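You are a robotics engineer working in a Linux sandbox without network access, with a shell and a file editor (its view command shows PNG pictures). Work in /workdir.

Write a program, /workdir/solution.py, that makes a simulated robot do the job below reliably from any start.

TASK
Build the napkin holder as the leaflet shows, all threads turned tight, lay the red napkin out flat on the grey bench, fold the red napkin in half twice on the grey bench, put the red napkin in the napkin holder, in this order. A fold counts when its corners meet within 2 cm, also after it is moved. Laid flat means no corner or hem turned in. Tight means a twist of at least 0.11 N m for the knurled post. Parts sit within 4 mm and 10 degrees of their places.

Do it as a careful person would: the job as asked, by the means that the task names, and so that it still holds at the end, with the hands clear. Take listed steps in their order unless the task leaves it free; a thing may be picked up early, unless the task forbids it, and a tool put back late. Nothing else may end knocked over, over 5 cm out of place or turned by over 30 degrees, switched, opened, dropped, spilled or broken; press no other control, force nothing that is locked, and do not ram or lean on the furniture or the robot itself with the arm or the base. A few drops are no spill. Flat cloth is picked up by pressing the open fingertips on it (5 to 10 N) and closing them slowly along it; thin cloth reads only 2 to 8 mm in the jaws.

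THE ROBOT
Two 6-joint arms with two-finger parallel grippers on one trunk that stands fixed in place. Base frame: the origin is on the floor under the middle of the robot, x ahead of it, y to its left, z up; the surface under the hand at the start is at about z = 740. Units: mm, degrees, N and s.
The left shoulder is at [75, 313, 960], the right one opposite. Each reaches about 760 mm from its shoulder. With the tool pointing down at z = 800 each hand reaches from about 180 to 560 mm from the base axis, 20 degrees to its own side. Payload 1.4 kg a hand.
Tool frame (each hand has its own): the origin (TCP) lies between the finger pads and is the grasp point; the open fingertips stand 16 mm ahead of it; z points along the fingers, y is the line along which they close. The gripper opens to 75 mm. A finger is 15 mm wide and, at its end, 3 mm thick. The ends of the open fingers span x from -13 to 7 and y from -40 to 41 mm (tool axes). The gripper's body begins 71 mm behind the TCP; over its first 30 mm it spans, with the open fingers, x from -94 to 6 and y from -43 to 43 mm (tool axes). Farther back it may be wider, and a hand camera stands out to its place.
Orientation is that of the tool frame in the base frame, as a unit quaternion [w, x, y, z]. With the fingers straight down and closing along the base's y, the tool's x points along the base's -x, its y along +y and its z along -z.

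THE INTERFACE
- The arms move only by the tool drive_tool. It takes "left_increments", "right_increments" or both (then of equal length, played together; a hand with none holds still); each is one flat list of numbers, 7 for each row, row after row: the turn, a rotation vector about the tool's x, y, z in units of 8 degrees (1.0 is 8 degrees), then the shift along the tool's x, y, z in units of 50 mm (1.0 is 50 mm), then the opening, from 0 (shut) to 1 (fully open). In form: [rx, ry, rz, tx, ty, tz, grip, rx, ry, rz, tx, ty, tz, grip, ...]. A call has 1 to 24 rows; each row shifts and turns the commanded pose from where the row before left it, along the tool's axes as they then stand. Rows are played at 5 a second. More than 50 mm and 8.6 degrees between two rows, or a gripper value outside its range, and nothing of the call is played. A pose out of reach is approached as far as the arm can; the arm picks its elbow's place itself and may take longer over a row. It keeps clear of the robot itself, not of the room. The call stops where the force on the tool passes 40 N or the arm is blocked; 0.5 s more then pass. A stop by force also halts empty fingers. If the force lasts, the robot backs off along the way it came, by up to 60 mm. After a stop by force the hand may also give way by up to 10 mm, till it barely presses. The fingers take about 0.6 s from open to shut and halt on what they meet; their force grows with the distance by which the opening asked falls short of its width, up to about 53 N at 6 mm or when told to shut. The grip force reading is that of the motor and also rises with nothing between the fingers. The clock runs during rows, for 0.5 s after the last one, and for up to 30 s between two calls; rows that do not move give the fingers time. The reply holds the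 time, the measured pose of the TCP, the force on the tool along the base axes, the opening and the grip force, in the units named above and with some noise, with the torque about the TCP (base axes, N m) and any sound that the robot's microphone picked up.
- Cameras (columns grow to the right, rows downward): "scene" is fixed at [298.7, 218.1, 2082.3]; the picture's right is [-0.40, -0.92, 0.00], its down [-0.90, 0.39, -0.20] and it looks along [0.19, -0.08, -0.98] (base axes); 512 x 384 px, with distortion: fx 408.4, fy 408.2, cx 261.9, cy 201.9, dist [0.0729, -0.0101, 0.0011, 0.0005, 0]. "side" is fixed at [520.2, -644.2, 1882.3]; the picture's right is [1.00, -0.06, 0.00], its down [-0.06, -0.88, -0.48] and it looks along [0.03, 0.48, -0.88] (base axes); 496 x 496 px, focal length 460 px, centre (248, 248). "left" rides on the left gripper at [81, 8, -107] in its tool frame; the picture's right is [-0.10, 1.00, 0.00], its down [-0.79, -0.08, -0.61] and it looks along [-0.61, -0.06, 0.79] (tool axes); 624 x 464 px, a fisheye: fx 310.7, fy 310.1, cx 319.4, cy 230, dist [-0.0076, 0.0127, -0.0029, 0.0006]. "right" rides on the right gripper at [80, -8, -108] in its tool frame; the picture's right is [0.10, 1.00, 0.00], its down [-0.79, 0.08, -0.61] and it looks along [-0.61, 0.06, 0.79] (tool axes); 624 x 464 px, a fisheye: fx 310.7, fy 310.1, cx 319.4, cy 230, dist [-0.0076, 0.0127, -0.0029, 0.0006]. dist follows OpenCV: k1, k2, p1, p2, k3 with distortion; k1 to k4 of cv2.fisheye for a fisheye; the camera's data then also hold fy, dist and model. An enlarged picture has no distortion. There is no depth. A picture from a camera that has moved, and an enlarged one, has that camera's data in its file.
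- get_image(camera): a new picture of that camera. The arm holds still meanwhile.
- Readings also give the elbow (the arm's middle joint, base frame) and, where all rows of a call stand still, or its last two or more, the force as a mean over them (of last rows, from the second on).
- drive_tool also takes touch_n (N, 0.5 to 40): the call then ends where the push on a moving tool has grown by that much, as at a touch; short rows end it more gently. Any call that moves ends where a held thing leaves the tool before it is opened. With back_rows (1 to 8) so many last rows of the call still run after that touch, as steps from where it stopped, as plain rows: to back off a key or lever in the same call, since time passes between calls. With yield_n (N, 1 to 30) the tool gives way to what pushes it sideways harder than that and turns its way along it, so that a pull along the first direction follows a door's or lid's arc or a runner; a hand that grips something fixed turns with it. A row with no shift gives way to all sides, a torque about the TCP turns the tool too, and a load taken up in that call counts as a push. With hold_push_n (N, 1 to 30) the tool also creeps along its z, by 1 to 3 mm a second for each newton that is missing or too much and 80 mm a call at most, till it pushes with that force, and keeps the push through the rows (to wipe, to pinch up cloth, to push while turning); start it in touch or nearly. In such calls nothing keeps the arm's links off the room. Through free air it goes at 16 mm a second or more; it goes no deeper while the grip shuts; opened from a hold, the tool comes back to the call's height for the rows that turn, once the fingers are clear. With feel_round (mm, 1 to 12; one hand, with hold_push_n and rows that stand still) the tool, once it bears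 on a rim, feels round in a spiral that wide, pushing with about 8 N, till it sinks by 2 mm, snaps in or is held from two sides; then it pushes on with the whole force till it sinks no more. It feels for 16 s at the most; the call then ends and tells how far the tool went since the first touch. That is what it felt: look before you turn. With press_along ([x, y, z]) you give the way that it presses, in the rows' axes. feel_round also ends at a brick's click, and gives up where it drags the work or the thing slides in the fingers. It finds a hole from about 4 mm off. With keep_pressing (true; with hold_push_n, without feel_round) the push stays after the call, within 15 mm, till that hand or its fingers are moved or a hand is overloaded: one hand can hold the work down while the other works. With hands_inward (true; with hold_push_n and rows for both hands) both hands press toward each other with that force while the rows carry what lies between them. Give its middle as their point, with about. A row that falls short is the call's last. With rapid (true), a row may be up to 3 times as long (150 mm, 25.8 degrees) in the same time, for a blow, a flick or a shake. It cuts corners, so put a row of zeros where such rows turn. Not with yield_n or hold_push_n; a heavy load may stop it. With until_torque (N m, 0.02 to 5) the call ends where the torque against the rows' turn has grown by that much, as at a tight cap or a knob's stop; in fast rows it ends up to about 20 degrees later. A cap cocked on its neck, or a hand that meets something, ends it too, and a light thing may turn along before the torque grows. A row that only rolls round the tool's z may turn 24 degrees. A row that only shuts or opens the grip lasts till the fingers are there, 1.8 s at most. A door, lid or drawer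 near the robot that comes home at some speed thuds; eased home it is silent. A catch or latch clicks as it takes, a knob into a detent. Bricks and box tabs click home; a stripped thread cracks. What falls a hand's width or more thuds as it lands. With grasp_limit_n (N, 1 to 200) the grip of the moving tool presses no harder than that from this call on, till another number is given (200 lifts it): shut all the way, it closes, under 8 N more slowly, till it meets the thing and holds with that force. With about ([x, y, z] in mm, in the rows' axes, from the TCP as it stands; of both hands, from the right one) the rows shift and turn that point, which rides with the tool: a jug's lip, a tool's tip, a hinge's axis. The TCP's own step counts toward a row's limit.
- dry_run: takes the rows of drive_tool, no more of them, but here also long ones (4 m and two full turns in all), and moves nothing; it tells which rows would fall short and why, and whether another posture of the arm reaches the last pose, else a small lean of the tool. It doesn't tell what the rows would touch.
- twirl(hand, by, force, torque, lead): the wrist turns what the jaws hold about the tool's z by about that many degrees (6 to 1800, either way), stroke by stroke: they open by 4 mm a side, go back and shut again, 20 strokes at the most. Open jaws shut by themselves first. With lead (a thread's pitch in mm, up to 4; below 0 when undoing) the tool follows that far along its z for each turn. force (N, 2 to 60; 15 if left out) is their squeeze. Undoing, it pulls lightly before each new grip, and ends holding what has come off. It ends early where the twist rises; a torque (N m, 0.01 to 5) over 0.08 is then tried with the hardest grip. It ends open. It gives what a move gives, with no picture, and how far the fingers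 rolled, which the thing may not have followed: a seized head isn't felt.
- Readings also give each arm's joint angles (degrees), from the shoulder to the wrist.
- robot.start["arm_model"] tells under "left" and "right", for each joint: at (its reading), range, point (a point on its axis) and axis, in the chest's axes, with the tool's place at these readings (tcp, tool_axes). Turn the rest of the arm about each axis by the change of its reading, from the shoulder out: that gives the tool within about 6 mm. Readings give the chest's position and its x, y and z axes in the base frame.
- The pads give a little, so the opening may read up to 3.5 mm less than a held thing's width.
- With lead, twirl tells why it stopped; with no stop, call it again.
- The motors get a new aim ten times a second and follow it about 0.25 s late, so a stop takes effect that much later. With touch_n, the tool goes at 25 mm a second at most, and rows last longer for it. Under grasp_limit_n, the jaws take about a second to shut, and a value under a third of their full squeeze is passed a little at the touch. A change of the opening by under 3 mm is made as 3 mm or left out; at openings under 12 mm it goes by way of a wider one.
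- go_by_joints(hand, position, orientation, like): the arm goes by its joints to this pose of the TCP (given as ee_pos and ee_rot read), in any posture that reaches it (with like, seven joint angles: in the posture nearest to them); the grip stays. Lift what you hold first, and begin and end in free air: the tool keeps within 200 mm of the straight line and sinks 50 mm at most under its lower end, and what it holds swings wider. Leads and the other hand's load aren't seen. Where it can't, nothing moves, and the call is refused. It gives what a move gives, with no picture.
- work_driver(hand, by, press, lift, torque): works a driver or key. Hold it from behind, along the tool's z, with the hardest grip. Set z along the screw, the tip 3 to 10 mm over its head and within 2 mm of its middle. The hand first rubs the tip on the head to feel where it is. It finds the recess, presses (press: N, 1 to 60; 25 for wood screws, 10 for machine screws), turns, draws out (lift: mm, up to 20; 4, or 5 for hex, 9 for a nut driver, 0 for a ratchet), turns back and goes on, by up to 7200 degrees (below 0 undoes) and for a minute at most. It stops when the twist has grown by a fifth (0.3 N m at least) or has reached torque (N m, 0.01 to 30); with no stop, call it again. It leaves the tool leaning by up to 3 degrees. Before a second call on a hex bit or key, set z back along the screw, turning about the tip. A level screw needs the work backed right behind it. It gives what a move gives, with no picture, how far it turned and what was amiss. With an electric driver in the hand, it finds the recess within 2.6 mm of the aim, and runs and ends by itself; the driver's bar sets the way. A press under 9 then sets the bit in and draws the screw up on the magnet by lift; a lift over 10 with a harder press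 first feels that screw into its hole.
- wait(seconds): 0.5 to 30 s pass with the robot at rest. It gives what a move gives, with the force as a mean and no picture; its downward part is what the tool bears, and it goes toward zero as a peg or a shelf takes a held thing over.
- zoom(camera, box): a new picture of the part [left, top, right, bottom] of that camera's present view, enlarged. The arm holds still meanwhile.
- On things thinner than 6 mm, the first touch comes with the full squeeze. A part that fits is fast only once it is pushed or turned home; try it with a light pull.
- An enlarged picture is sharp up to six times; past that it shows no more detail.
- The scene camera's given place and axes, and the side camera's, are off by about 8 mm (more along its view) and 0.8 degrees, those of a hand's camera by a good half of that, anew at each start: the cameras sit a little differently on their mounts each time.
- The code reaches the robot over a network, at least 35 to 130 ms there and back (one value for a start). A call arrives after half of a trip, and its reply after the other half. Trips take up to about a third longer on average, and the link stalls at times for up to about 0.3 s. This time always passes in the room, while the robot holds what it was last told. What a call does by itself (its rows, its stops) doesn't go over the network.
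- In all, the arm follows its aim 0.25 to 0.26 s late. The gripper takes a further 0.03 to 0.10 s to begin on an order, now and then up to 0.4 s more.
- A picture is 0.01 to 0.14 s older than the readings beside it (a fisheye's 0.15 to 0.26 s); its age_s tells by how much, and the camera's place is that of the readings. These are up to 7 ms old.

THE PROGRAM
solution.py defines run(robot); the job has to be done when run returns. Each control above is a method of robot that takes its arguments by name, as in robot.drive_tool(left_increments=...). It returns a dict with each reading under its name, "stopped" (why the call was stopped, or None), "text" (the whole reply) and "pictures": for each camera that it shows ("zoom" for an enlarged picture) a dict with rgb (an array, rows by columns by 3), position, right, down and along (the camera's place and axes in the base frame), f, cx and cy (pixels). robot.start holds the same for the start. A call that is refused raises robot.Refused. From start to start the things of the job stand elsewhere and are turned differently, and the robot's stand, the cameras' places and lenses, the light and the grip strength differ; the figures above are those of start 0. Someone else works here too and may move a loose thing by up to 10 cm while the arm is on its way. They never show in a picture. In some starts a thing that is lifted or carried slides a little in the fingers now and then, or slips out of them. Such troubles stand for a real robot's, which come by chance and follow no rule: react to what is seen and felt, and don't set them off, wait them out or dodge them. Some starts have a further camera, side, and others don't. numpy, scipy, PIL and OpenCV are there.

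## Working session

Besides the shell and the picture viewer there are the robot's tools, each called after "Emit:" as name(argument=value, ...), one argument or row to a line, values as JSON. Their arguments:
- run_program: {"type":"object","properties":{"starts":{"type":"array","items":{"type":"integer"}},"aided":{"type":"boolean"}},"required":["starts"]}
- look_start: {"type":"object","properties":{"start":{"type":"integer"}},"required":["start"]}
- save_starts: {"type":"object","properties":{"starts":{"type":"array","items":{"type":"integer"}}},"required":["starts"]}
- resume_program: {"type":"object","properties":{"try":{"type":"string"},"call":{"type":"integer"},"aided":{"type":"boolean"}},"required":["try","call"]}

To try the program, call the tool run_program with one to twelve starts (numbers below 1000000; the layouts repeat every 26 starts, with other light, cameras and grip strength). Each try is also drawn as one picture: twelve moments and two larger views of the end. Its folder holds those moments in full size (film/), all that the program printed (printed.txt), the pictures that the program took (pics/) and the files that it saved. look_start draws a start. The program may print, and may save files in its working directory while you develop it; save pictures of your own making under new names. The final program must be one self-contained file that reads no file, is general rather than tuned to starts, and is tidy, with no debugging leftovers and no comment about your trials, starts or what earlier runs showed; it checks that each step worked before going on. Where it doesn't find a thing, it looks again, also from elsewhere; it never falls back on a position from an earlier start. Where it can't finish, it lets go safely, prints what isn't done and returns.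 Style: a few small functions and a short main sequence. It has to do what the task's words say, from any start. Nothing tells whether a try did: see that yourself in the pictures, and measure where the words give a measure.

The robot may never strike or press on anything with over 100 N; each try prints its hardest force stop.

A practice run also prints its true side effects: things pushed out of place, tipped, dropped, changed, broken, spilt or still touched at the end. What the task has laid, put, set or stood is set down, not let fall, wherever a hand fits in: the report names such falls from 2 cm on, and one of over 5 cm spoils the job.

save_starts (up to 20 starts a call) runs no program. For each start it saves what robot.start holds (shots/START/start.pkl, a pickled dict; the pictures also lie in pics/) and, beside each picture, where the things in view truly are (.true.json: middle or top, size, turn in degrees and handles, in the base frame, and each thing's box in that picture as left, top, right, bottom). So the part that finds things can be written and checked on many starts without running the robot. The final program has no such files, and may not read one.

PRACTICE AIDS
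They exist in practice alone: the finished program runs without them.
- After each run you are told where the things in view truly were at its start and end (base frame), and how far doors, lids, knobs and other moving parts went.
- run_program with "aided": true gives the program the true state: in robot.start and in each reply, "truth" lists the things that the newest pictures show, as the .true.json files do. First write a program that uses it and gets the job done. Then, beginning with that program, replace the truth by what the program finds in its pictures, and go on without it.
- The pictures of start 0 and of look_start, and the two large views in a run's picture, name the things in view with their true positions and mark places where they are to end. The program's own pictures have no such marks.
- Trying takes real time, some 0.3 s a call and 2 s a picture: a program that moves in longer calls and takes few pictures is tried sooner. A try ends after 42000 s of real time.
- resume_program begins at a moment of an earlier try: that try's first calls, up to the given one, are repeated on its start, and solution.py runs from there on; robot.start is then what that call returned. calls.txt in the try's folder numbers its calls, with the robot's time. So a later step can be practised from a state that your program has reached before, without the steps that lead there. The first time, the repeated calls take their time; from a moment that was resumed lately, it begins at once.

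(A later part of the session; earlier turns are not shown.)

Emit:
run_program(
  starts=[7,9,4],
  aided=true,
)

```text
start 7: the program ran to its end; ended at 572 s after 474 calls; force stops 0; side effects: none; picture: runs/049_start7/film.png
truly, at the start (base frame, mm): napkin holder middle [378.0, -262.0, 752.0], turned -8.0 degrees; name plate middle [306.0, 424.0, 769.0], turned -99.0 degrees; wire rail middle [492.0, 428.0, 778.0], turned -99.0 degrees; knurled post middle [431.0, 280.0, 751.0], turned 63.0 degrees; wire rail middle [480.0, 359.0, 778.0], turned -99.0 degrees; knurled post middle [402.0, 241.0, 751.0], turned -81.0 degrees; red napkin middle [360.0, 31.0, 759.0], its own corners [[412.0, 88.0, 740.0], [462.0, -13.0, 747.0], [355.0, -49.0, 741.0], [248.0, 133.0, 741.0]], 26% lying open; grey bench top [548.0, 30.0, 740.0], turned -90.0 degrees; napkin holder top [378.0, -262.0, 752.0], turned -8.0 degrees; rail board middle [432.0, 402.0, 755.0], turned -99.0 degrees
truly, at the end (base frame, mm): napkin holder middle [377.0, -259.0, 752.0], turned -7.0 degrees; name plate middle [356.0, -386.0, 778.0], turned -7.0 degrees; wire rail middle [248.0, -242.0, 782.0], turned -7.0 degrees; knurled post middle [453.0, -137.0, 780.0], turned -112.0 degrees; wire rail middle [506.0, -275.0, 782.0], turned -7.0 degrees; knurled post middle [334.0, -122.0, 780.0], turned -31.0 degrees; red napkin middle [360.0, 31.0, 759.0], its own corners [[412.0, 88.0, 740.0], [462.0, -13.0, 747.0], [355.0, -49.0, 741.0], [248.0, 133.0, 741.0]], 26% lying open; grey bench top [548.0, 30.0, 740.0], turned -90.0 degrees; napkin holder top [377.0, -259.0, 752.0], turned -7.0 degrees; teal t-shirt middle [782.0, 200.0, 781.0], its own corners (two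 of the hem, then the upper outer ends) [[738.0, 64.0, 742.0], [763.0, 200.0, 741.0], [859.0, 114.0, 743.0], [703.0, 130.0, 741.0]], the middle of its top edge [791.0, 339.0, 749.0], 13% lying open; leaflet middle [827.0, -200.0, 873.0], turned -88.0 degrees; rail board middle [429.0, 402.0, 755.0], turned -100.0 degrees
EXC Failed('a name plate is nowhere to be seen') ['run:2082', 'run:2175', 'build_holder:1738', 'search:1244']

start 9: the program ran to its end; ended at 252 s after 238 calls; force stops 0; side effects: none; picture: runs/049_start9/film.png
truly, at the start (base frame, mm): napkin holder middle [418.0, -387.0, 752.0], turned 17.0 degrees; name plate middle [310.0, 366.0, 769.0], turned -106.0 degrees; wire rail middle [496.0, 350.0, 778.0], turned -106.0 degrees; knurled post middle [395.0, 349.0, 760.0], turned 24.0 degrees; wire rail middle [477.0, 283.0, 778.0], turned -106.0 degrees; knurled post middle [515.0, 385.0, 758.0], turned 97.0 degrees; red napkin middle [368.0, 50.0, 757.0], its own corners [[406.0, 94.0, 740.0], [479.0, 15.0, 749.0], [350.0, -19.0, 741.0], [227.0, 154.0, 742.0]], 30% lying open; grey bench top [548.0, -20.0, 740.0], turned -90.0 degrees; napkin holder top [418.0, -387.0, 752.0], turned 17.0 degrees; rail board middle [433.0, 331.0, 755.0], turned -106.0 degrees
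truly, at the end (base frame, mm): napkin holder middle [417.0, -386.0, 752.0], turned 17.0 degrees; name plate middle [310.0, 366.0, 769.0], turned -106.0 degrees; wire rail middle [496.0, 350.0, 778.0], turned -106.0 degrees; knurled post middle [395.0, 349.0, 760.0], turned 24.0 degrees; wire rail middle [477.0, 283.0, 778.0], turned -106.0 degrees; knurled post middle [321.0, -280.0, 780.0], turned 122.0 degrees; red napkin middle [368.0, 50.0, 757.0], its own corners [[406.0, 94.0, 740.0], [479.0, 15.0, 749.0], [350.0, -19.0, 741.0], [227.0, 154.0, 742.0]], 30% lying open; grey bench top [548.0, -20.0, 740.0], turned -90.0 degrees; napkin holder top [417.0, -386.0, 752.0], turned 17.0 degrees; leaflet middle [750.0, -365.0, 873.0], turned -98.0 degrees; teal t-shirt middle [782.0, 150.0, 781.0], its own corners (two of the hem, then the upper outer ends) [[738.0, 14.0, 742.0], [763.0, 150.0, 741.0], [859.0, 64.0, 743.0], [703.0, 80.0, 741.0]], the middle of its top edge [791.0, 289.0, 749.0], 13% lying open; rail board middle [433.0, 331.0, 755.0], turned -106.0 degrees
EXC Failed('a post is nowhere to be seen') ['run:2082', 'run:2175', 'build_holder:1738', 'search:1244']

start 4: the program ran to its end; ended at 391 s after 324 calls; force stops 0; side effects: none; picture: runs/049_start4/film.png
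truly, at the start (base frame, mm): napkin holder middle [493.0, -431.0, 752.0], turned -65.0 degrees; name plate middle [315.0, 323.0, 769.0], turned -82.0 degrees; wire rail middle [492.0, 382.0, 778.0], turned -82.0 degrees; knurled post middle [305.0, 249.0, 757.0], turned -168.0 degrees; wire rail middle [501.0, 313.0, 778.0], turned -82.0 degrees; knurled post middle [445.0, 208.0, 751.0], turned -136.0 degrees; red napkin middle [421.0, -10.0, 756.0], its own corners [[456.0, 13.0, 741.0], [494.0, -91.0, 741.0], [396.0, -113.0, 741.0], [346.0, 128.0, 741.0]], 27% lying open; grey bench top [598.0, -70.0, 740.0], turned -90.0 degrees; napkin holder top [493.0, -431.0, 752.0], turned -65.0 degrees; rail board middle [442.0, 340.0, 755.0], turned -82.0 degrees
truly, at the end (base frame, mm): napkin holder middle [404.0, -378.0, 752.0], turned -51.0 degrees; name plate middle [315.0, 323.0, 769.0], turned -82.0 degrees; wire rail middle [492.0, 382.0, 778.0], turned -82.0 degrees; knurled post middle [305.0, 249.0, 757.0], turned -168.0 degrees; wire rail middle [501.0, 313.0, 778.0], turned -82.0 degrees; knurled post middle [467.0, -250.0, 780.0], turned -52.0 degrees; red napkin middle [421.0, -10.0, 756.0], its own corners [[456.0, 13.0, 741.0], [494.0, -91.0, 741.0], [396.0, -113.0, 741.0], [346.0, 128.0, 741.0]], 27% lying open; grey bench top [598.0, -70.0, 740.0], turned -90.0 degrees; napkin holder top [404.0, -378.0, 752.0], turned -51.0 degrees; teal t-shirt middle [832.0, 100.0, 781.0], its own corners (two of the hem, then the upper outer ends) [[788.0, -36.0, 742.0], [813.0, 100.0, 741.0], [909.0, 14.0, 743.0], [753.0, 30.0, 741.0]], the middle of its top edge [841.0, 239.0, 749.0], 13% lying open; rail board middle [442.0, 340.0, 755.0], turned -82.0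 degrees
EXC Failed('no hand can get at a post') ['run:2175', 'build_holder:1733', 'fit_step:1713', 'pick_up:1439']
```

```bash
cd /workdir && grep -v "^   t[0-9]\|stroke\|checkpoint" runs/049_start7/log.txt | cut -c1-220 | head -70; echo -----; grep -v "stroke" runs/049_start9/log.txt | cut -c1-200| head -50; echo ----;  grep -v "^   t[0-9]\|checkpoint" runs/049_start4/log.txt | cut -c1-200| head -50
```

```text
   pick left 7.989392839398171 754 29.6
   pick left 5.710434733339295 1879 29.6
   meeting 32.310185563463456 4
   push post 0 [ 0.4 -1.4  4.3 -0.5  0.4 -0.1] [-0.2 -1.5  6.5]
   seated True [-0.1 -0.7 -0.5] 0.4964787459282174
   pick left 7.990359621320227 348 29.6
   pick left 6.035819800680817 336 29.6
   meeting 34.66734134733002 23
   push post 0 [ 1.1  1.1  2.3  0.4 -0.3 -0.2] [-3.2 -1.9  5.5]
   [222 stopped] stopped in row 6 (right hand): the torque grew by the amount asked; the commanded pose is now the measured one
   seated True [-0.1 -0.8  0.1] 0.5567583815925257
   pick left 7.87938524241819 72 20
   pick left 7.794300868607773 72 20
   meeting 23.504240407626654 68
   [288 heard] snap
   push rail 0 [-1.6 -0.5 -2.2  0.1  0.6  0.2] [-0.8 -1.1  3.9]
   press 10 None [-1.3  0.7 -4.6  0.5  0.5  0.3] [-1.8 -0.6  9.9] , 0.0001, 1.0]]
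   press 15 None [-1.6  0.4 -5.5  0.3  0.5  0.3] [-2.2  0.7 14.4] , 0.0002, 1.0]]
   press 20 None [-2.4  1.1 -6.9  0.2  0.6  0.4] [-1.7 -0.1 20.7] , 0.0002, 1.0]]
   press 25 None [-4.6 -0.4 -9.1 -0.3  0.7  0.4] [-0.5 -0.3 25.4] , 0.0003, 1.0]]
   press 30 None [ -6.9  -1.8 -13.8  -0.6   1.4   0.3] [ 0.8  2.5 28.9] , 0.0003, 1.0]]
   seated True [-0.5 -0.8 -0.2] 0.7218855169819313
   pick left 7.87938524241819 72 20
   pick left 7.829619271700861 72 20
   meeting 23.357352640251396 68
   push rail 0 [-1.7  0.3 -0.7  0.3  0.4 -0.2] [ 1.1 -0.9  1.5]
   press 10 None [-2.7  0.9 -3.1  0.5  0.7 -0.7] [ 0.1 -2.1  5.8] ]
   [356 heard] snap
   press 15 None [-1.3  2.5 -4.4  0.9  0.7 -0.6] [ 2.7 -0.3  6.7] 1, 1.0]]
heard: snap
   press 20 None [-1.8  2.6 -4.9  0.8  0.7 -0.7] [ 3.1 -2.9 11.3] 1, 1.0]]
   press 25 None [-2.3  2.8 -5.4  0.8  0.9 -0.6] [ 4.7  0.  14.6] , 0.0001, 1.0]]
   press 30 None [-2.5  2.7 -5.7  0.8  1.1 -0.7] [ 4.8  2.1 18.8] , 0.0002, 1.0]]
   seated True [0.6 0.1 0.4] 1.6494005007818562
   pick left 7.414213564851732 61 18
   pick left 7.320793043589017 61 18
   meeting 26.158361816526767 23
   push name plate 0 [ 0.6 -1.2  5.6 -0.2 -0.   0. ] [-0.8  0.7 13.3]
   press 10 None [ 0.2 -0.5  5.2 -0.1 -0.2 -0.2] [-0.4  0.2 18.6] , 0.0002, 1.0]]
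   seated True [1.4 3.6 2.8] 2.4552357463801617
Trying again: a name plate is not in its seat.
Traceback (most recent call last):
  File "solution.py", line 1733, in build_holder
    fit_step(room, part)
    ~~~~~~~~^^^^^^^^^^^^
  File "solution.py", line 1721, in fit_step
    raise Lost(f"a {part.kind.name} is not in its seat")
<run_path>.Lost: a name plate is not in its seat

During handling of the above exception, another exception occurred:

Traceback (most recent call last):
  File "solution.py", line 2082, in run
    try: f(_Log(robot))
         ~^^^^^^^^^^^^^
  File "solution.py", line 2175, in run
    build_holder(room)
    ~~~~~~~~~~~~^^^^^^
  File "solution.py", line 1738, in build_holder
    search(room, part)
    ~~~~~~^^^^^^^^^^^^
  File "solution.py", line 1244, in search
    raise Failed(f"a {part.kind.name} is nowhere to be seen")
<run_path>.Failed: a name plate is nowhere to be seen

EXC Failed('a name plate is nowhere to be seen') ['run:2082', 'run:2175', 'build_holder:1738', 'search:1244']
-----
   t0 post 0.84
   t1 post 0.81
   pick left 7.54729200545668 348 29.6
   t2 post 0.91
   pick left 5.453483695888643 1502 29.6
   t3 post 0.84
[checkpoint post: call 23]
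   meeting 35.4511365205421 2
   t4 post 0.84
   t5 post 0.77
   t6 post 0.96
[checkpoint post: call 45]
   t7 post 0.96
   t8 holder 1.00
   t9 seat [1. 1. 1.]
   t10 holder 1.00
   t11 seat [1. 1. 1.]
   push post 0 [-0.4 -0.4  2.3  0.1  0.1 -0. ] [1.8 1.1 4.3]
   [102 stopped] stopped in row 3 (right hand): the torque grew by the amount asked; the commanded pose is now the measured one
   t12 holder 1.00
   t13 seat [1.  1.  0.7]
   seated True [ 0.7 -1.8  2.3] 1.1068263521919692
Trying again: a post is not in its seat.
   t14 0.95
   t15 1.00
   t16 post 0.28
   t17 post 0.29
   t18 post 0.25
   t19 post 0.39
   t20 post 0.33
   t21 post 0.00
   t22 post 0.00
   t23 post 0.00
   t24 post 0.00
   t25 post 0.50
   t26 post 0.00
   t27 post 0.00
   t28 post 0.35
   t29 post 0.24
   t30 post 0.00
   t31 post 0.42
   t32 post 0.00
   t33 post 0.25
   t34 post 0.56
   t35 post 0.00
   t36 post 0.00
   t37 post 0.05
   t38 post 0.00
   t39 post 0.24
   t40 post 0.00
----
   drag [-131.  -81.   32.] [-117.5   42.8    0. ]
   drag [-131.  -81.   32.] [-35.   0.   0.]
   pick left 7.986240543671507 348 29.6
   pick left 5.767902529919547 1500 29.6
   meeting 33.24116882818652 0
   push post 0 [ 0.4 -0.1  1.9 -0.1  0.  -0.2] [-0.1  0.7  7.9]
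   stroke 37.5 0.59 0.04 [-0.3 -0.5  0.4]
   stroke 209.54057709807296 0.22 0.03 [-0.8 -0.4  0.3]
   stroke 381.5790613139093 0.36 0.04 [ 0.  -0.5 -1.7]
   stroke 553.512992463978 0.43 0.04 [-0.2 -0.4 -0.6]
   stroke 725.5406974670993 -0.07 0.05 [-1.3 -0.4  0.1]
   stroke 897.316700212012 0.11 -0.01 [0.  0.3 0. ]
   stroke 1068.7440751214726 0.93 0.19 [-1.9 -0.5 -0.6]
   [233 stopped] stopped in row 14 (right hand): the held thing left the tool; the commanded pose is now the measured one
   stroke 1184.9565568949868 1.06 0.13 [-1.8  2.2 -0.3]
   [241 stopped] stopped in row 3 (right hand): the torque grew by the amount asked; the commanded pose is now the measured one
   stroke 1208.3211174664739 1.34 0.17 [-0.4  1.8 -0.8]
   stroke 1379.1706162728042 1.39 0.22 [ 1.6  1.8 -0.5]
   seated True [ 0.2 -0.8  0.7] 1.2739298229603477
   pick left 5.786874743377679 1524 29.6
Trying again: a post is not where it was.
   pick left -inf None None
Traceback (most recent call last):
  File "solution.py", line 2082, in run
    try: f(_Log(robot))
         ~^^^^^^^^^^^^^
  File "solution.py", line 2175, in run
    build_holder(room)
    ~~~~~~~~~~~~^^^^^^
  File "solution.py", line 1733, in build_holder
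    fit_step(room, part)
    ~~~~~~~~^^^^^^^^^^^^
  File "solution.py", line 1713, in fit_step
    pick_up(room, part)
    ~~~~~~~^^^^^^^^^^^^
  File "solution.py", line 1439, in pick_up
    raise Failed(f"no hand can get at a {part.kind.name}")
<run_path>.Failed: no hand can get at a post

EXC Failed('no hand can get at a post') ['run:2175', 'build_holder:1733', 'fit_step:1713', 'pick_up:1439']
```

```bash
cd /workdir && grep "^   t[0-9]" runs/049_start7/log.txt | sed -n '50,62p' | tr '\n' ';'; echo; grep "^   t[0-9]" runs/049_start4/log.txt | tail -12 | tr '\n' ';'; grep "stroke" runs/049_start7/log.txt runs/049_start9/log.txt | cut -d: -f2- | cut -c1-70; grep -n "seated" -B3 runs/049_start7/log.txt | grep " t[0-9]"
```

```text
   t49 seat [0.9 1.  1. ];   t50 name plate 1.00;   t51 name plate 0.97;   t52 name plate 0.99;   t53 name plate 0.79;   t54 name plate 0.91;   t55 name plate 0.97;   t56 holder 0.97;   t57 seat [1. 1. 1.];   t58 holder 0.95;   t59 seat [1. 1. 1.];   t60 holder 0.99;   t61 seat [1.  0.8 1. ];
   t74 post 0.31;   t75 post 0.50;   t76 post 0.11;   t77 post 0.28;   t78 post 0.12;   t79 post 0.12;   t80 post 0.00;   t81 post 0.15;   t82 post 0.16;   t83 post 0.04;   t84 post 0.22;   t85 post 0.97;   stroke 45.0 0.44 0.03 [-0.6  0.2 -0.3]
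   stroke 217.20787699611708 0.53 0.06 [-0.6  0.8  1.2]
   stroke 389.05214855852546 0.4 0.06 [0.5 1.5 1.1]
   stroke 561.1221933972154 0.29 0.1 [-0.   0.6  0.1]
   stroke 733.0786601744776 0.06 0.13 [-1.1  0.5  1.3]
   stroke 905.3938306000096 0.02 0.05 [-1.2  0.5 -1.1]
   stroke 1076.1533243121755 1.05 0.3 [-2.   0.6  0.3]
   stroke 172.5 -0.01 0.12 [-1.3  0.9 -0.2]
   stroke 344.78558521942614 0.07 0.11 [0.1 1.2 0.5]
   stroke 516.4524616955497 0.32 0.05 [-1.7  0.7 -1.9]
   stroke 688.2695409645623 0.04 0.1 [-0.8  0.3 -2.2]
   stroke 860.0460980987964 -0.09 0.02 [-1.5  0.5 -1.1]
   stroke 1031.8646552157034 0.38 0.0 [-1.8  0.3 -1.4]
   stroke 1084.693012155021 2.27 0.37 [0.7 0.8 0.6]
   stroke 30.0 -0.06 0.01 [-0.1  1.1  0.3]
   stroke 201.82473839037598 0.18 0.0 [ 0.4  0.7 -0. ]
   stroke 373.4937461522088 0.25 0.02 [-0.5  0.2  0.6]
   stroke 545.3281011013954 0.48 0.0 [-0.2  0.5  0.8]
   stroke 717.1529825734896 0.35 0.06 [0.8 0.8 0.5]
   stroke 888.8850672731073 0.13 0.14 [-0.6  0.5  0.5]
   stroke 1060.5598564085317 0.86 0.27 [-0.3  0.4  0.5]
   stroke 1089.262681671092 2.23 0.36 [ 0.6  1.1 -0.2]
26-   t12 holder 0.97
27-   t13 seat [1.  1.  0.7]
54-   t24 holder 1.00
55-   t25 seat [1.  1.  0.8]
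80-   t36 holder 0.94
81-   t37 seat [0.9 1.  1. ]
107-   t48 holder 0.99
108-   t49 seat [0.9 1.  1. ]
128-   t60 holder 0.99
129-   t61 seat [1.  0.8 1. ]
```

```bash
cd /workdir && grep -n "Trying" -B4 -A3 runs/049_start4/log.txt | head -12; dev/t.sh 3 500 049_start7 57 59 61 049_start9 13 049_start4 17 85
```

```text
76-   seated True [ 0.2 -0.8  0.7] 1.2739298229603477
77-[checkpoint post: call 259]
78-   pick left 5.786874743377679 1524 29.6
79-   t53 post 0.36
80:Trying again: a post is not where it was.
81-   t54 1.00
82-   t55 0.95
83-   t56 post 0.46
```

View /workdir/a.png

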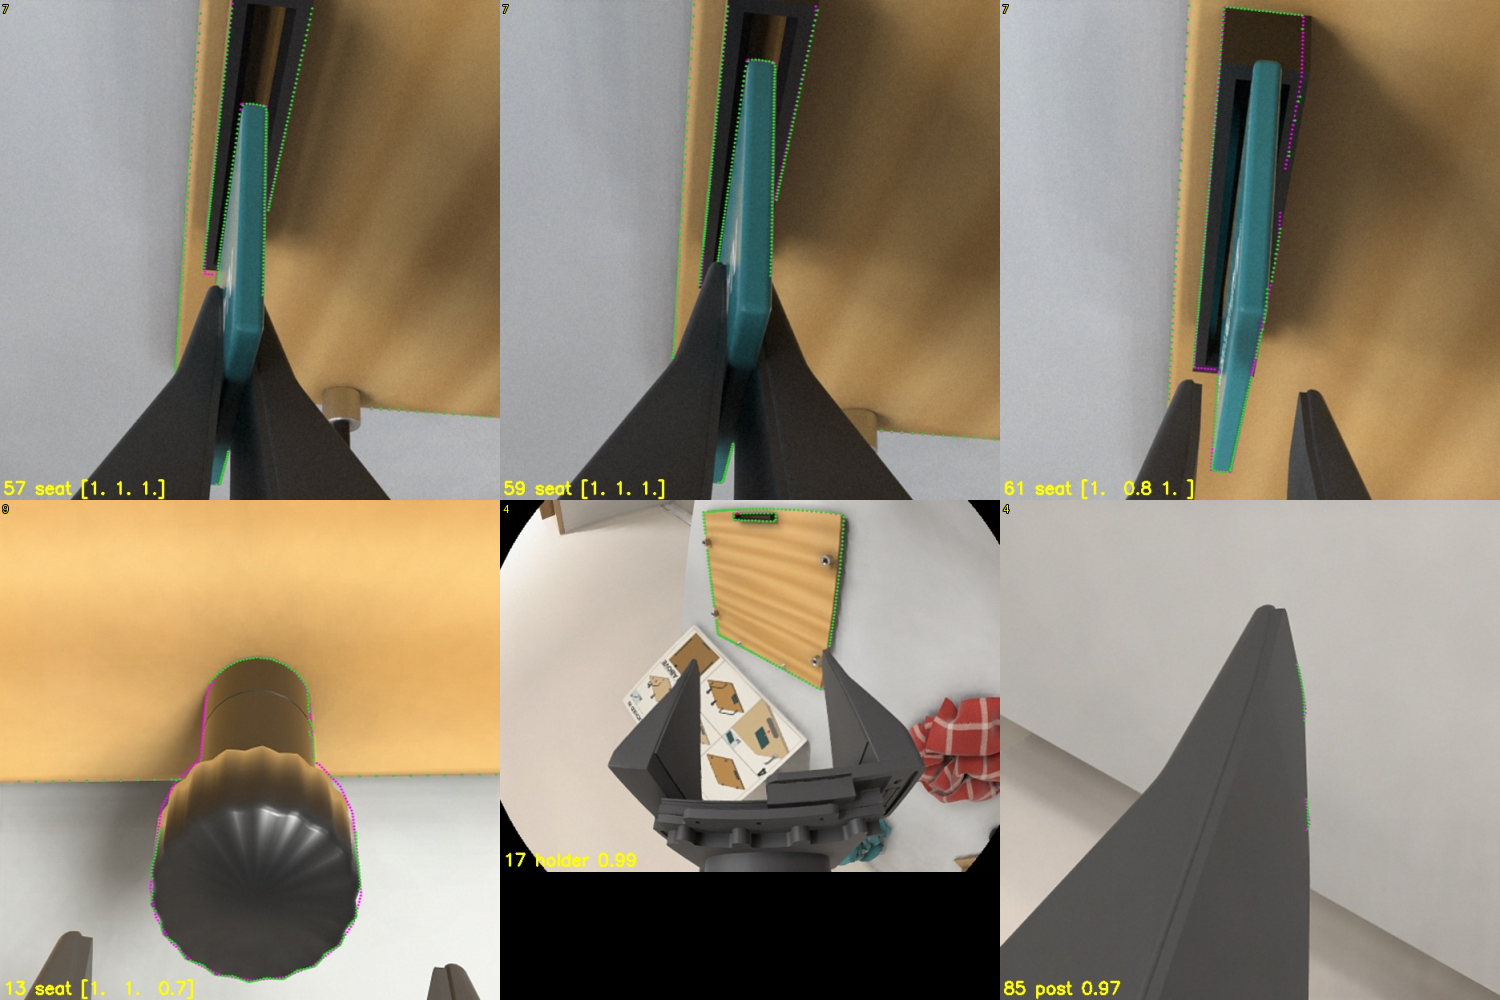

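```bash
cd /workdir && ls runs/049_start7/film runs/049_start7/pics | tail -30; python3 - <<'E'
import sys; sys.path.insert(0,'/workdir/dev')
from util import *
c=calls('049_start7')
for i,(n,a,r) in enumerate(c):
    if 405<i<432:
        t=[t for t in r.get('truth',[]) if t['name']=='name plate']
        print(i,n,r.get('right_ee_pos'),r.get('right_grip_width'),r.get('right_wrist_force'),[(x['centre'],x['yaw'],x['tilt'],x['size']) for x in t])
E
dev/t.sh 3 500 049_start4 53 56 0 1 2 3
```

```text
499_left.json
499_left.png
500_zoom.json
500_zoom.png
502_right.json
502_right.png
503_zoom.json
503_zoom.png
504_zoom.json
504_zoom.png
506_left.json
506_left.png
507_zoom.json
507_zoom.png
509_left.json
509_left.png
510_zoom.json
510_zoom.png
511_zoom.json
511_zoom.png
512_zoom.json
512_zoom.png
514_right.json
514_right.png
515_zoom.json
515_zoom.png
516_zoom.json
516_zoom.png
517_zoom.json
517_zoom.png
406 drive_tool [345.1, -386.9, 805.8] 3.0 [0.6, -0.2, 3.4] [([353.0, -388.0, 795.0], -7.0, 2, [70.0, 4.0, 40.0])]
407 drive_tool [344.8, -385.8, 804.1] 3.0 [-2.0, 0.3, 1.0] [([353.0, -387.0, 793.0], -7.0, 2, [70.0, 4.0, 40.0])]
408 drive_tool [347.3, -386.8, 805.9] 3.0 [-2.8, 0.4, -0.4] [([355.0, -388.0, 795.0], -8.0, 2, [70.0, 4.0, 40.0])]
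409 get_image None None None [([355.0, -388.0, 795.0], -8.0, 2, [70.0, 4.0, 40.0])]
410 zoom None None None [([355.0, -388.0, 795.0], -8.0, 2, [70.0, 4.0, 40.0])]
411 drive_tool [348.1, -386.7, 804.9] 3.0 [-0.2, -0.7, 0.3] [([356.0, -388.0, 794.0], -8.0, 2, [70.0, 4.0, 40.0])]
412 drive_tool [347.3, -386.4, 803.8] 3.0 [-0.6, -0.1, 0.4] [([355.0, -387.0, 793.0], -8.0, 2, [70.0, 4.0, 40.0])]
413 drive_tool [346.7, -386.1, 802.8] 3.0 [0.9, -0.4, 2.1] [([355.0, -387.0, 792.0], -8.0, 2, [70.0, 4.0, 40.0])]
414 drive_tool [346.8, -386.1, 802.9] 3.0 [-0.2, 0.2, 0.7] [([355.0, -387.0, 792.0], -8.0, 2, [70.0, 4.0, 40.0])]
415 drive_tool [348.1, -385.2, 793.1] 3.0 [-0.8, 0.7, 13.3] [([357.0, -386.0, 783.0], -7.0, 2, [70.0, 4.0, 40.0])]
416 drive_tool [347.4, -385.6, 792.7] 3.0 [-0.4, 0.2, 18.6] [([357.0, -386.0, 783.0], -7.0, 2, [70.0, 4.0, 40.0])]
417 drive_tool [349.3, -386.6, 793.8] 3.0 [2.1, 0.4, 1.9] [([358.0, -387.0, 783.0], -7.0, 1, [70.0, 4.0, 40.0])]
418 drive_tool [349.7, -386.3, 794.0] 13.1 [-1.1, -0.3, -0.1] [([356.0, -386.0, 778.0], -7.0, 11, [70.0, 4.0, 40.0])]
419 drive_tool [328.4, -382.6, 828.3] 13.1 [-4.5, -0.2, -0.7] [([356.0, -386.0, 778.0], -7.0, 11, [70.0, 4.0, 40.0])]
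420 get_image None None None [([356.0, -386.0, 778.0], -7.0, 11, [70.0, 4.0, 40.0])]
421 zoom None None None [([356.0, -386.0, 778.0], -7.0, 11, [70.0, 4.0, 40.0])]
422 drive_tool [327.8, -382.7, 828.2] 13.1 [0.6, -0.1, 0.2] [([356.0, -386.0, 778.0], -7.0, 11, [70.0, 4.0, 40.0])]
423 drive_tool [184.6, -472.7, 975.4] 13.1 [-0.2, 1.6, -1.2] [([356.0, -386.0, 778.0], -7.0, 11, [70.0, 4.0, 40.0])]
424 get_image None None None [([356.0, -386.0, 778.0], -7.0, 11, [70.0, 4.0, 40.0])]
425 zoom None None None [([356.0, -386.0, 778.0], -7.0, 11, [70.0, 4.0, 40.0])]
426 zoom None None None [([356.0, -386.0, 778.0], -7.0, 11, [70.0, 4.0, 40.0])]
427 get_image None None None [([356.0, -386.0, 778.0], -7.0, 11, [70.0, 4.0, 40.0])]
428 get_image None None None [([356.0, -386.0, 778.0], -7.0, 11, [70.0, 4.0, 40.0])]
429 zoom None None None [([356.0, -386.0, 778.0], -7.0, 11, [70.0, 4.0, 40.0])]
430 get_image None None None [([356.0, -386.0, 778.0], -7.0, 11, [70.0, 4.0, 40.0])]
431 zoom None None None [([356.0, -386.0, 778.0], -7.0, 11, [70.0, 4.0, 40.0])]
```

View /workdir/a.png

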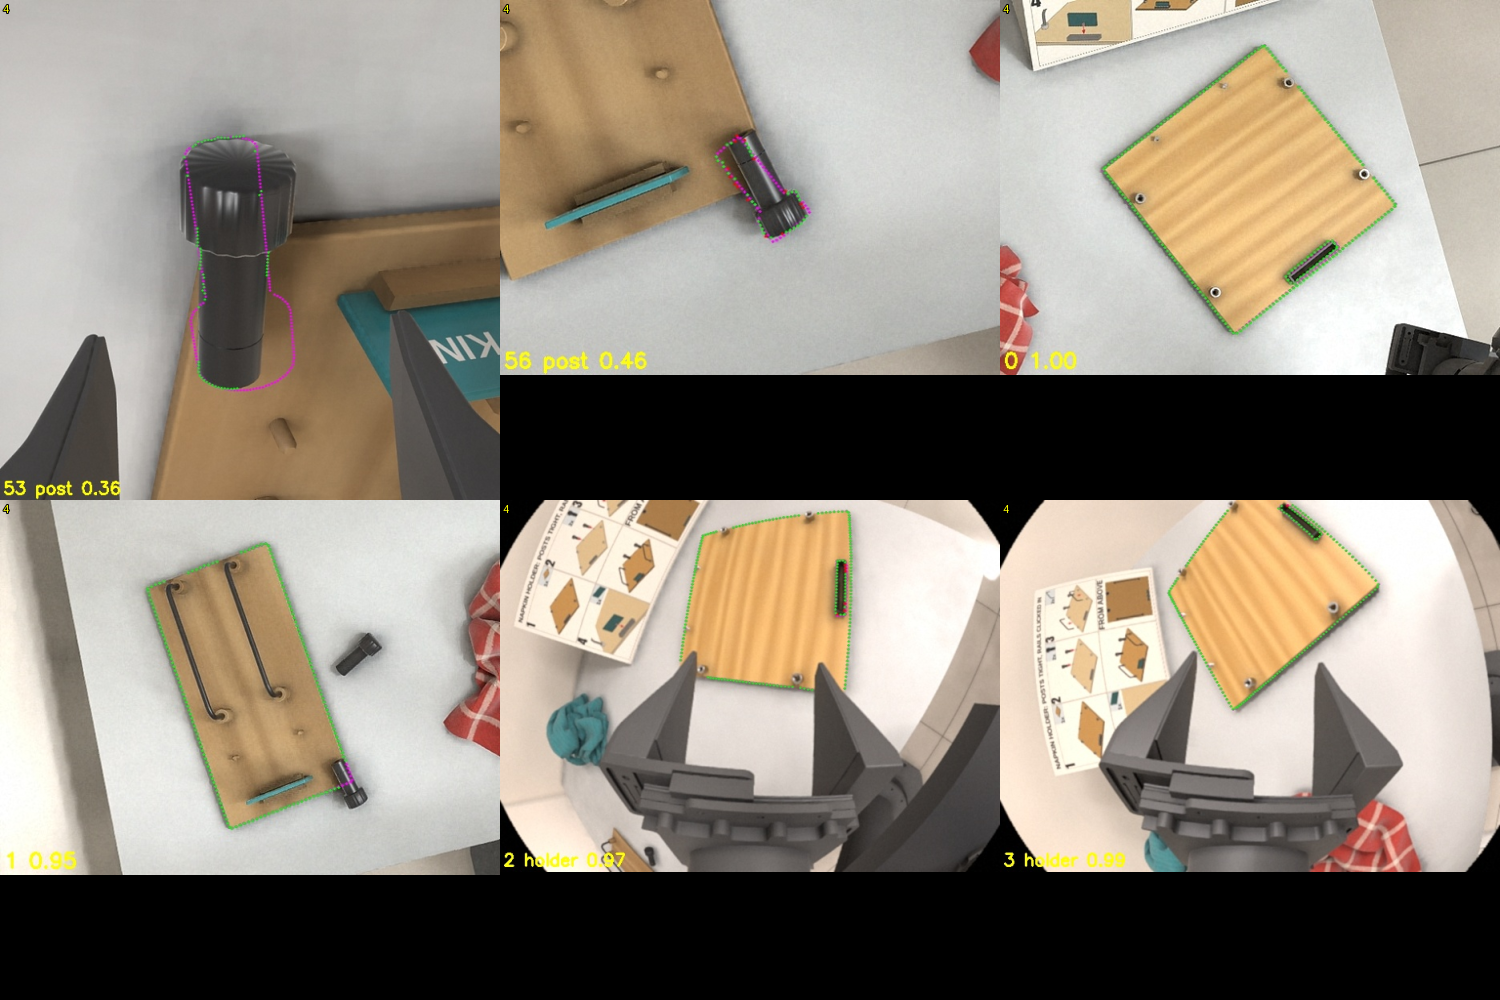

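```bash
cd /workdir && grep "^   t[0-9]" runs/049_start4/log.txt | sed -n '18,40p' | tr '\n' ';'; cd dev; python3 - <<'E'
from layouts import *
for i in range(26):
    T=layout(i); print(i,[(t['centre'],t['tilt']) for t in T['knurled post'] if 'centre' in t])
E
```

```text
   t17 holder 0.99;   t18 holder 0.98;   t19 board 0.96;   t20 post 0.87;   t21 post 0.57;   t22 post 0.34;   t23 post 0.50;   t24 post 0.26;   t25 post 0.53;   t26 post 0.46;   t27 post 0.36;   t28 post 0.25;   t29 post 0.44;   t30 post 0.31;   t31 post 0.34;   t32 post 0.25;   t33 post 0.36;   t34 post 0.30;   t35 post 0.25;   t36 post 0.61;   t37 holder 0.99;   t38 holder 0.99;   t39 holder 1.00;0 [([588.0, 343.0, 751.0], 84), ([347.0, 472.0, 757.0], 71)]
1 [([364.0, 348.0, 760.0], 84), ([311.0, 574.0, 751.0], 84)]
2 [([388.0, 492.0, 757.0], 101), ([673.0, 387.0, 751.0], 83)]
3 [([647.0, 407.0, 751.0], 83), ([386.0, 378.0, 760.0], 83), ([386.0, 378.0, 760.0], 83)]
4 [([305.0, 249.0, 757.0], 101), ([445.0, 208.0, 751.0], 83), ([445.0, 208.0, 751.0], 83)]
5 [([640.0, 336.0, 757.0], 71), ([488.0, 532.0, 751.0], 83)]
6 [([372.0, 245.0, 760.0], 83), ([231.0, 359.0, 751.0], 84)]
7 [([431.0, 280.0, 751.0], 83), ([402.0, 241.0, 751.0], 83), ([431.0, 280.0, 751.0], 83)]
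8 [([356.0, 544.0, 756.0], 98), ([406.0, 316.0, 751.0], 83)]
9 [([395.0, 349.0, 760.0], 83), ([515.0, 385.0, 758.0], 101)]
10 [([399.0, 236.0, 757.0], 71), ([513.0, 241.0, 751.0], 84), ([399.0, 236.0, 757.0], 71)]
11 [([527.0, 320.0, 760.0], 83), ([341.0, 263.0, 751.0], 83)]
12 [([474.0, 325.0, 757.0], 99), ([360.0, 364.0, 760.0], 83)]
13 [([559.0, 469.0, 758.0], 101), ([415.0, 379.0, 760.0], 84)]
14 [([289.0, 495.0, 757.0], 71), ([457.0, 323.0, 757.0], 71)]
15 [([370.0, 302.0, 760.0], 83), ([531.0, 365.0, 760.0], 83)]
16 [([608.0, 300.0, 760.0], 83), ([441.0, 125.0, 751.0], 84)]
17 [([270.0, 379.0, 754.0], 95), ([377.0, 469.0, 760.0], 83)]
18 [([581.0, -189.0, 757.0], 70), ([673.0, -49.0, 757.0], 71), ([581.0, -189.0, 757.0], 70)]
19 [([298.0, 352.0, 760.0], 84), ([180.0, 363.0, 751.0], 84)]
20 [([276.0, 273.0, 757.0], 71), ([346.0, 338.0, 760.0], 83)]
21 [([342.0, 221.0, 757.0], 99), ([401.0, 136.0, 751.0], 83)]
22 [([367.0, 436.0, 760.0], 84), ([434.0, 427.0, 760.0], 83)]
23 [([326.0, 377.0, 760.0], 83), ([230.0, 454.0, 757.0], 71)]
24 [([359.0, 379.0, 757.0], 71), ([506.0, 401.0, 755.0], 96)]
25 [([398.0, 469.0, 760.0], 83), ([517.0, 316.0, 757.0], 71)]
```

```bash
cd /workdir && python3 - <<'E'
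import sys; sys.path.insert(0,'/workdir/dev')
from util import *
c=calls('049_start4')
for i,(n,a,r) in enumerate(c):
    if 222<i<258 and n=='drive_tool':
        t=[(t['centre'],t['yaw']) for t in r.get('truth',[]) if t['name'] in('napkin holder','knurled post') and 'centre' in t and t['centre'][1]<0]
        print(i,len(a['right_increments'])//7,{k:v for k,v in a.items() if 'incr' not in k},r['right_joint angles'][-1],r.get('right_grip_width'),r['right_grasp_force'],r.get('right_moment')[2],t,(r['stopped'] or '')[:50])
E
```

```text
223 9 {'rapid': True} -98.8 36.3 0.1 -0.03 [([406.0, -379.0, 752.0], -51.0), ([470.0, -251.0, 781.0], 131.0)] 
224 1 {} -99.1 36.3 0.0 0.0 [([406.0, -379.0, 752.0], -51.0), ([470.0, -251.0, 781.0], 131.0)] 
225 2 {'grasp_limit_n': 36.0} -99.3 23.3 34.6 -0.07 [([406.0, -379.0, 752.0], -51.0), ([470.0, -251.0, 781.0], 131.0)] 
226 3 {} -84.1 23.3 34.5 -0.01 [([406.0, -379.0, 752.0], -51.0), ([470.0, -251.0, 781.0], 116.0)] 
227 21 {'until_torque': 0.2} 61.5 23.3 34.3 0.16 [([406.0, -379.0, 752.0], -51.0), ([470.0, -251.0, 780.0], -40.0)] 
228 2 {} 61.9 35.1 0.1 0.06 [([406.0, -379.0, 752.0], -51.0), ([470.0, -251.0, 780.0], -40.0)] 
229 9 {'rapid': True} -99.0 35.1 0.0 -0.06 [([406.0, -379.0, 752.0], -51.0), ([470.0, -251.0, 780.0], -40.0)] 
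230 1 {} -98.9 35.1 0.0 -0.03 [([406.0, -379.0, 752.0], -51.0), ([470.0, -251.0, 780.0], -40.0)] 
231 2 {'grasp_limit_n': 36.0} -99.0 23.3 34.2 -0.03 [([406.0, -379.0, 752.0], -51.0), ([470.0, -251.0, 780.0], -40.0)] 
232 3 {} -85.0 23.3 33.8 0.19 [([406.0, -379.0, 752.0], -51.0), ([470.0, -251.0, 780.0], -49.0)] 
233 21 {'until_torque': 0.2} 10.4 0.0 3.3 -0.02 [([404.0, -379.0, 752.0], -51.0), ([466.0, -250.0, 780.0], -52.0)] stopped in row 14 (right hand): the held thing lef
234 2 {} 10.4 35.9 0.1 0.01 [([404.0, -379.0, 752.0], -51.0), ([466.0, -250.0, 780.0], -52.0)] 
235 7 {'rapid': True} -98.9 35.9 0.1 -0.01 [([404.0, -379.0, 752.0], -51.0), ([466.0, -250.0, 780.0], -52.0)] 
236 1 {} -99.2 35.9 0.1 -0.01 [([404.0, -379.0, 752.0], -51.0), ([466.0, -250.0, 780.0], -52.0)] 
237 1 {} -99.2 35.9 0.0 -0.02 [([404.0, -379.0, 752.0], -51.0), ([466.0, -250.0, 780.0], -52.0)] 
238 1 {} -99.1 35.9 0.0 0.01 [([404.0, -379.0, 752.0], -51.0), ([466.0, -250.0, 780.0], -52.0)] 
239 2 {'grasp_limit_n': 36.0} -99.1 23.3 33.4 0.07 [([404.0, -379.0, 752.0], -51.0), ([467.0, -250.0, 780.0], -52.0)] 
240 3 {} -85.1 23.3 33.7 0.13 [([404.0, -379.0, 752.0], -51.0), ([467.0, -250.0, 780.0], -52.0)] 
241 21 {'until_torque': 0.2} -75.7 23.3 34.4 -0.14 [([404.0, -379.0, 752.0], -51.0), ([467.0, -250.0, 780.0], -48.0)] stopped in row 3 (right hand): the torque grew by 
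242 2 {} -75.7 35.5 0.0 0.0 [([404.0, -379.0, 752.0], -51.0), ([467.0, -250.0, 780.0], -48.0)] 
243 3 {'rapid': True} -99.2 35.5 0.0 0.01 [([404.0, -379.0, 752.0], -51.0), ([467.0, -250.0, 780.0], -48.0)] 
244 1 {} -99.3 35.5 0.1 -0.01 [([404.0, -379.0, 752.0], -51.0), ([467.0, -250.0, 780.0], -48.0)] 
245 1 {} -99.2 35.5 0.0 0.05 [([404.0, -379.0, 752.0], -51.0), ([467.0, -250.0, 780.0], -48.0)] 
246 1 {} -99.2 35.5 0.0 0.04 [([404.0, -379.0, 752.0], -51.0), ([467.0, -250.0, 780.0], -48.0)] 
247 2 {'grasp_limit_n': 36.0} -99.1 23.3 34.2 0.06 [([404.0, -378.0, 752.0], -51.0), ([467.0, -250.0, 780.0], -48.0)] 
248 3 {} -85.5 23.3 34.0 0.17 [([404.0, -378.0, 752.0], -51.0), ([467.0, -250.0, 780.0], -52.0)] 
249 21 {'until_torque': 0.2} 60.7 23.3 33.0 0.2 [([404.0, -378.0, 752.0], -51.0), ([467.0, -250.0, 780.0], -52.0)] 
250 2 {} 61.3 35.1 0.1 0.03 [([404.0, -378.0, 752.0], -51.0), ([467.0, -250.0, 780.0], -52.0)] 
251 9 {'rapid': True} -99.0 35.1 0.0 -0.04 [([404.0, -378.0, 752.0], -51.0), ([467.0, -250.0, 780.0], -52.0)] 
252 1 {} -99.3 35.1 0.0 -0.03 [([404.0, -378.0, 752.0], -51.0), ([467.0, -250.0, 780.0], -52.0)] 
253 1 {} -99.2 35.1 0.0 0.01 [([404.0, -378.0, 752.0], -51.0), ([467.0, -250.0, 780.0], -52.0)] 
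254 2 {'grasp_limit_n': 36.0} -99.3 23.3 34.5 -0.03 [([404.0, -378.0, 752.0], -51.0), ([467.0, -250.0, 780.0], -52.0)] 
255 3 {} -85.5 23.3 33.4 0.22 [([404.0, -378.0, 752.0], -51.0), ([467.0, -250.0, 780.0], -52.0)] 
256 2 {'grasp_limit_n': 200} -84.5 33.3 0.0 0.07 [([404.0, -378.0, 752.0], -51.0), ([467.0, -250.0, 780.0], -52.0)] 
257 1 {} -84.5 33.3 0.0 0.01 [([404.0, -378.0, 752.0], -51.0), ([467.0, -250.0, 780.0], -52.0)] 
```

```bash
cd /workdir && python3 - <<'E'
import sys; sys.path.insert(0,'/workdir/dev')
from util import *
c=calls('049_start7')
for i,(n,a,r) in enumerate(c):
    if (285<i<296 or 352<i<362) and n=='drive_tool':
        t=[(t['centre'],t['tilt']) for t in r.get('truth',[]) if t['name'] in('wire rail',) and 'centre' in t and t['centre'][1]<0]
        print(i,r['right_ee_pos'],r.get('right_grip_width'),r['right_wrist_force'],t,repr(r.get('heard')))
print(RAIL.grips[68])
E
```

```text
286 [506.5, -271.4, 828.8] 4.6 [5.5, 3.4, -1.4] [([506.0, -275.0, 798.0], 1)] None
287 [506.5, -273.0, 828.5] 4.6 [0.5, -0.1, 0.7] [([506.0, -275.0, 798.0], 1)] None
288 [505.2, -273.1, 811.3] 4.6 [-0.8, -1.1, 3.9] [([506.0, -276.0, 782.0], 1)] 'snap'
289 [505.5, -272.4, 808.9] 4.8 [-1.8, -0.6, 9.9] [([506.0, -276.0, 782.0], 0)] None
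290 [505.2, -272.4, 808.0] 4.8 [-2.2, 0.7, 14.4] [([506.0, -276.0, 782.0], 0)] None
291 [504.7, -271.6, 806.6] 4.8 [-1.7, -0.1, 20.7] [([506.0, -276.0, 782.0], 0)] None
292 [502.5, -272.3, 804.4] 4.8 [-0.5, -0.3, 25.4] [([506.0, -276.0, 782.0], 0)] None
293 [500.8, -273.2, 799.7] 4.8 [0.8, 2.5, 28.9] [([506.0, -276.0, 782.0], 0)] None
294 [506.4, -273.7, 812.1] 4.8 [-2.7, -2.2, -2.0] [([506.0, -276.0, 782.0], 0)] None
295 [506.4, -273.4, 812.9] 14.7 [-1.1, -0.4, 0.1] [([506.0, -275.0, 782.0], 0)] None
353 [249.5, -236.9, 828.8] 4.6 [0.2, -4.2, -1.4] [([246.0, -240.0, 799.0], 1), ([506.0, -275.0, 782.0], 0)] None
354 [247.9, -237.3, 813.1] 4.6 [1.1, -0.9, 1.5] [([247.0, -241.0, 783.0], 4), ([506.0, -275.0, 782.0], 0)] None
355 [247.3, -236.9, 810.7] 4.6 [0.1, -2.1, 5.8] [([247.0, -241.0, 782.0], 4), ([506.0, -275.0, 782.0], 0)] None
356 [248.7, -235.8, 809.4] 4.6 [2.7, -0.3, 6.7] [([247.0, -241.0, 782.0], 2), ([506.0, -275.0, 782.0], 0)] 'snap'
357 [248.4, -235.6, 808.9] 4.6 [3.1, -2.9, 11.3] [([247.0, -241.0, 782.0], 2), ([506.0, -275.0, 782.0], 0)] None
358 [248.1, -235.4, 808.4] 4.6 [4.7, 0.0, 14.6] [([247.0, -241.0, 782.0], 2), ([506.0, -275.0, 782.0], 0)] None
359 [248.0, -235.5, 808.1] 4.6 [4.8, 2.1, 18.8] [([247.0, -241.0, 782.0], 2), ([506.0, -275.0, 782.0], 0)] None
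360 [249.8, -237.9, 812.6] 4.6 [0.9, 3.0, -6.4] [([247.0, -242.0, 782.0], 2), ([506.0, -275.0, 782.0], 0)] None
361 [249.6, -238.5, 813.6] 14.7 [-0.4, -0.2, -1.2] [([248.0, -242.0, 782.0], 0), ([506.0, -275.0, 782.0], 0)] None
[[-0.29 -0.81  0.51 -2.04]
 [-0.87  0.   -0.5   2.  ]
 [ 0.4  -0.59 -0.7  58.8 ]
 [ 0.    0.    0.    1.  ]]
```

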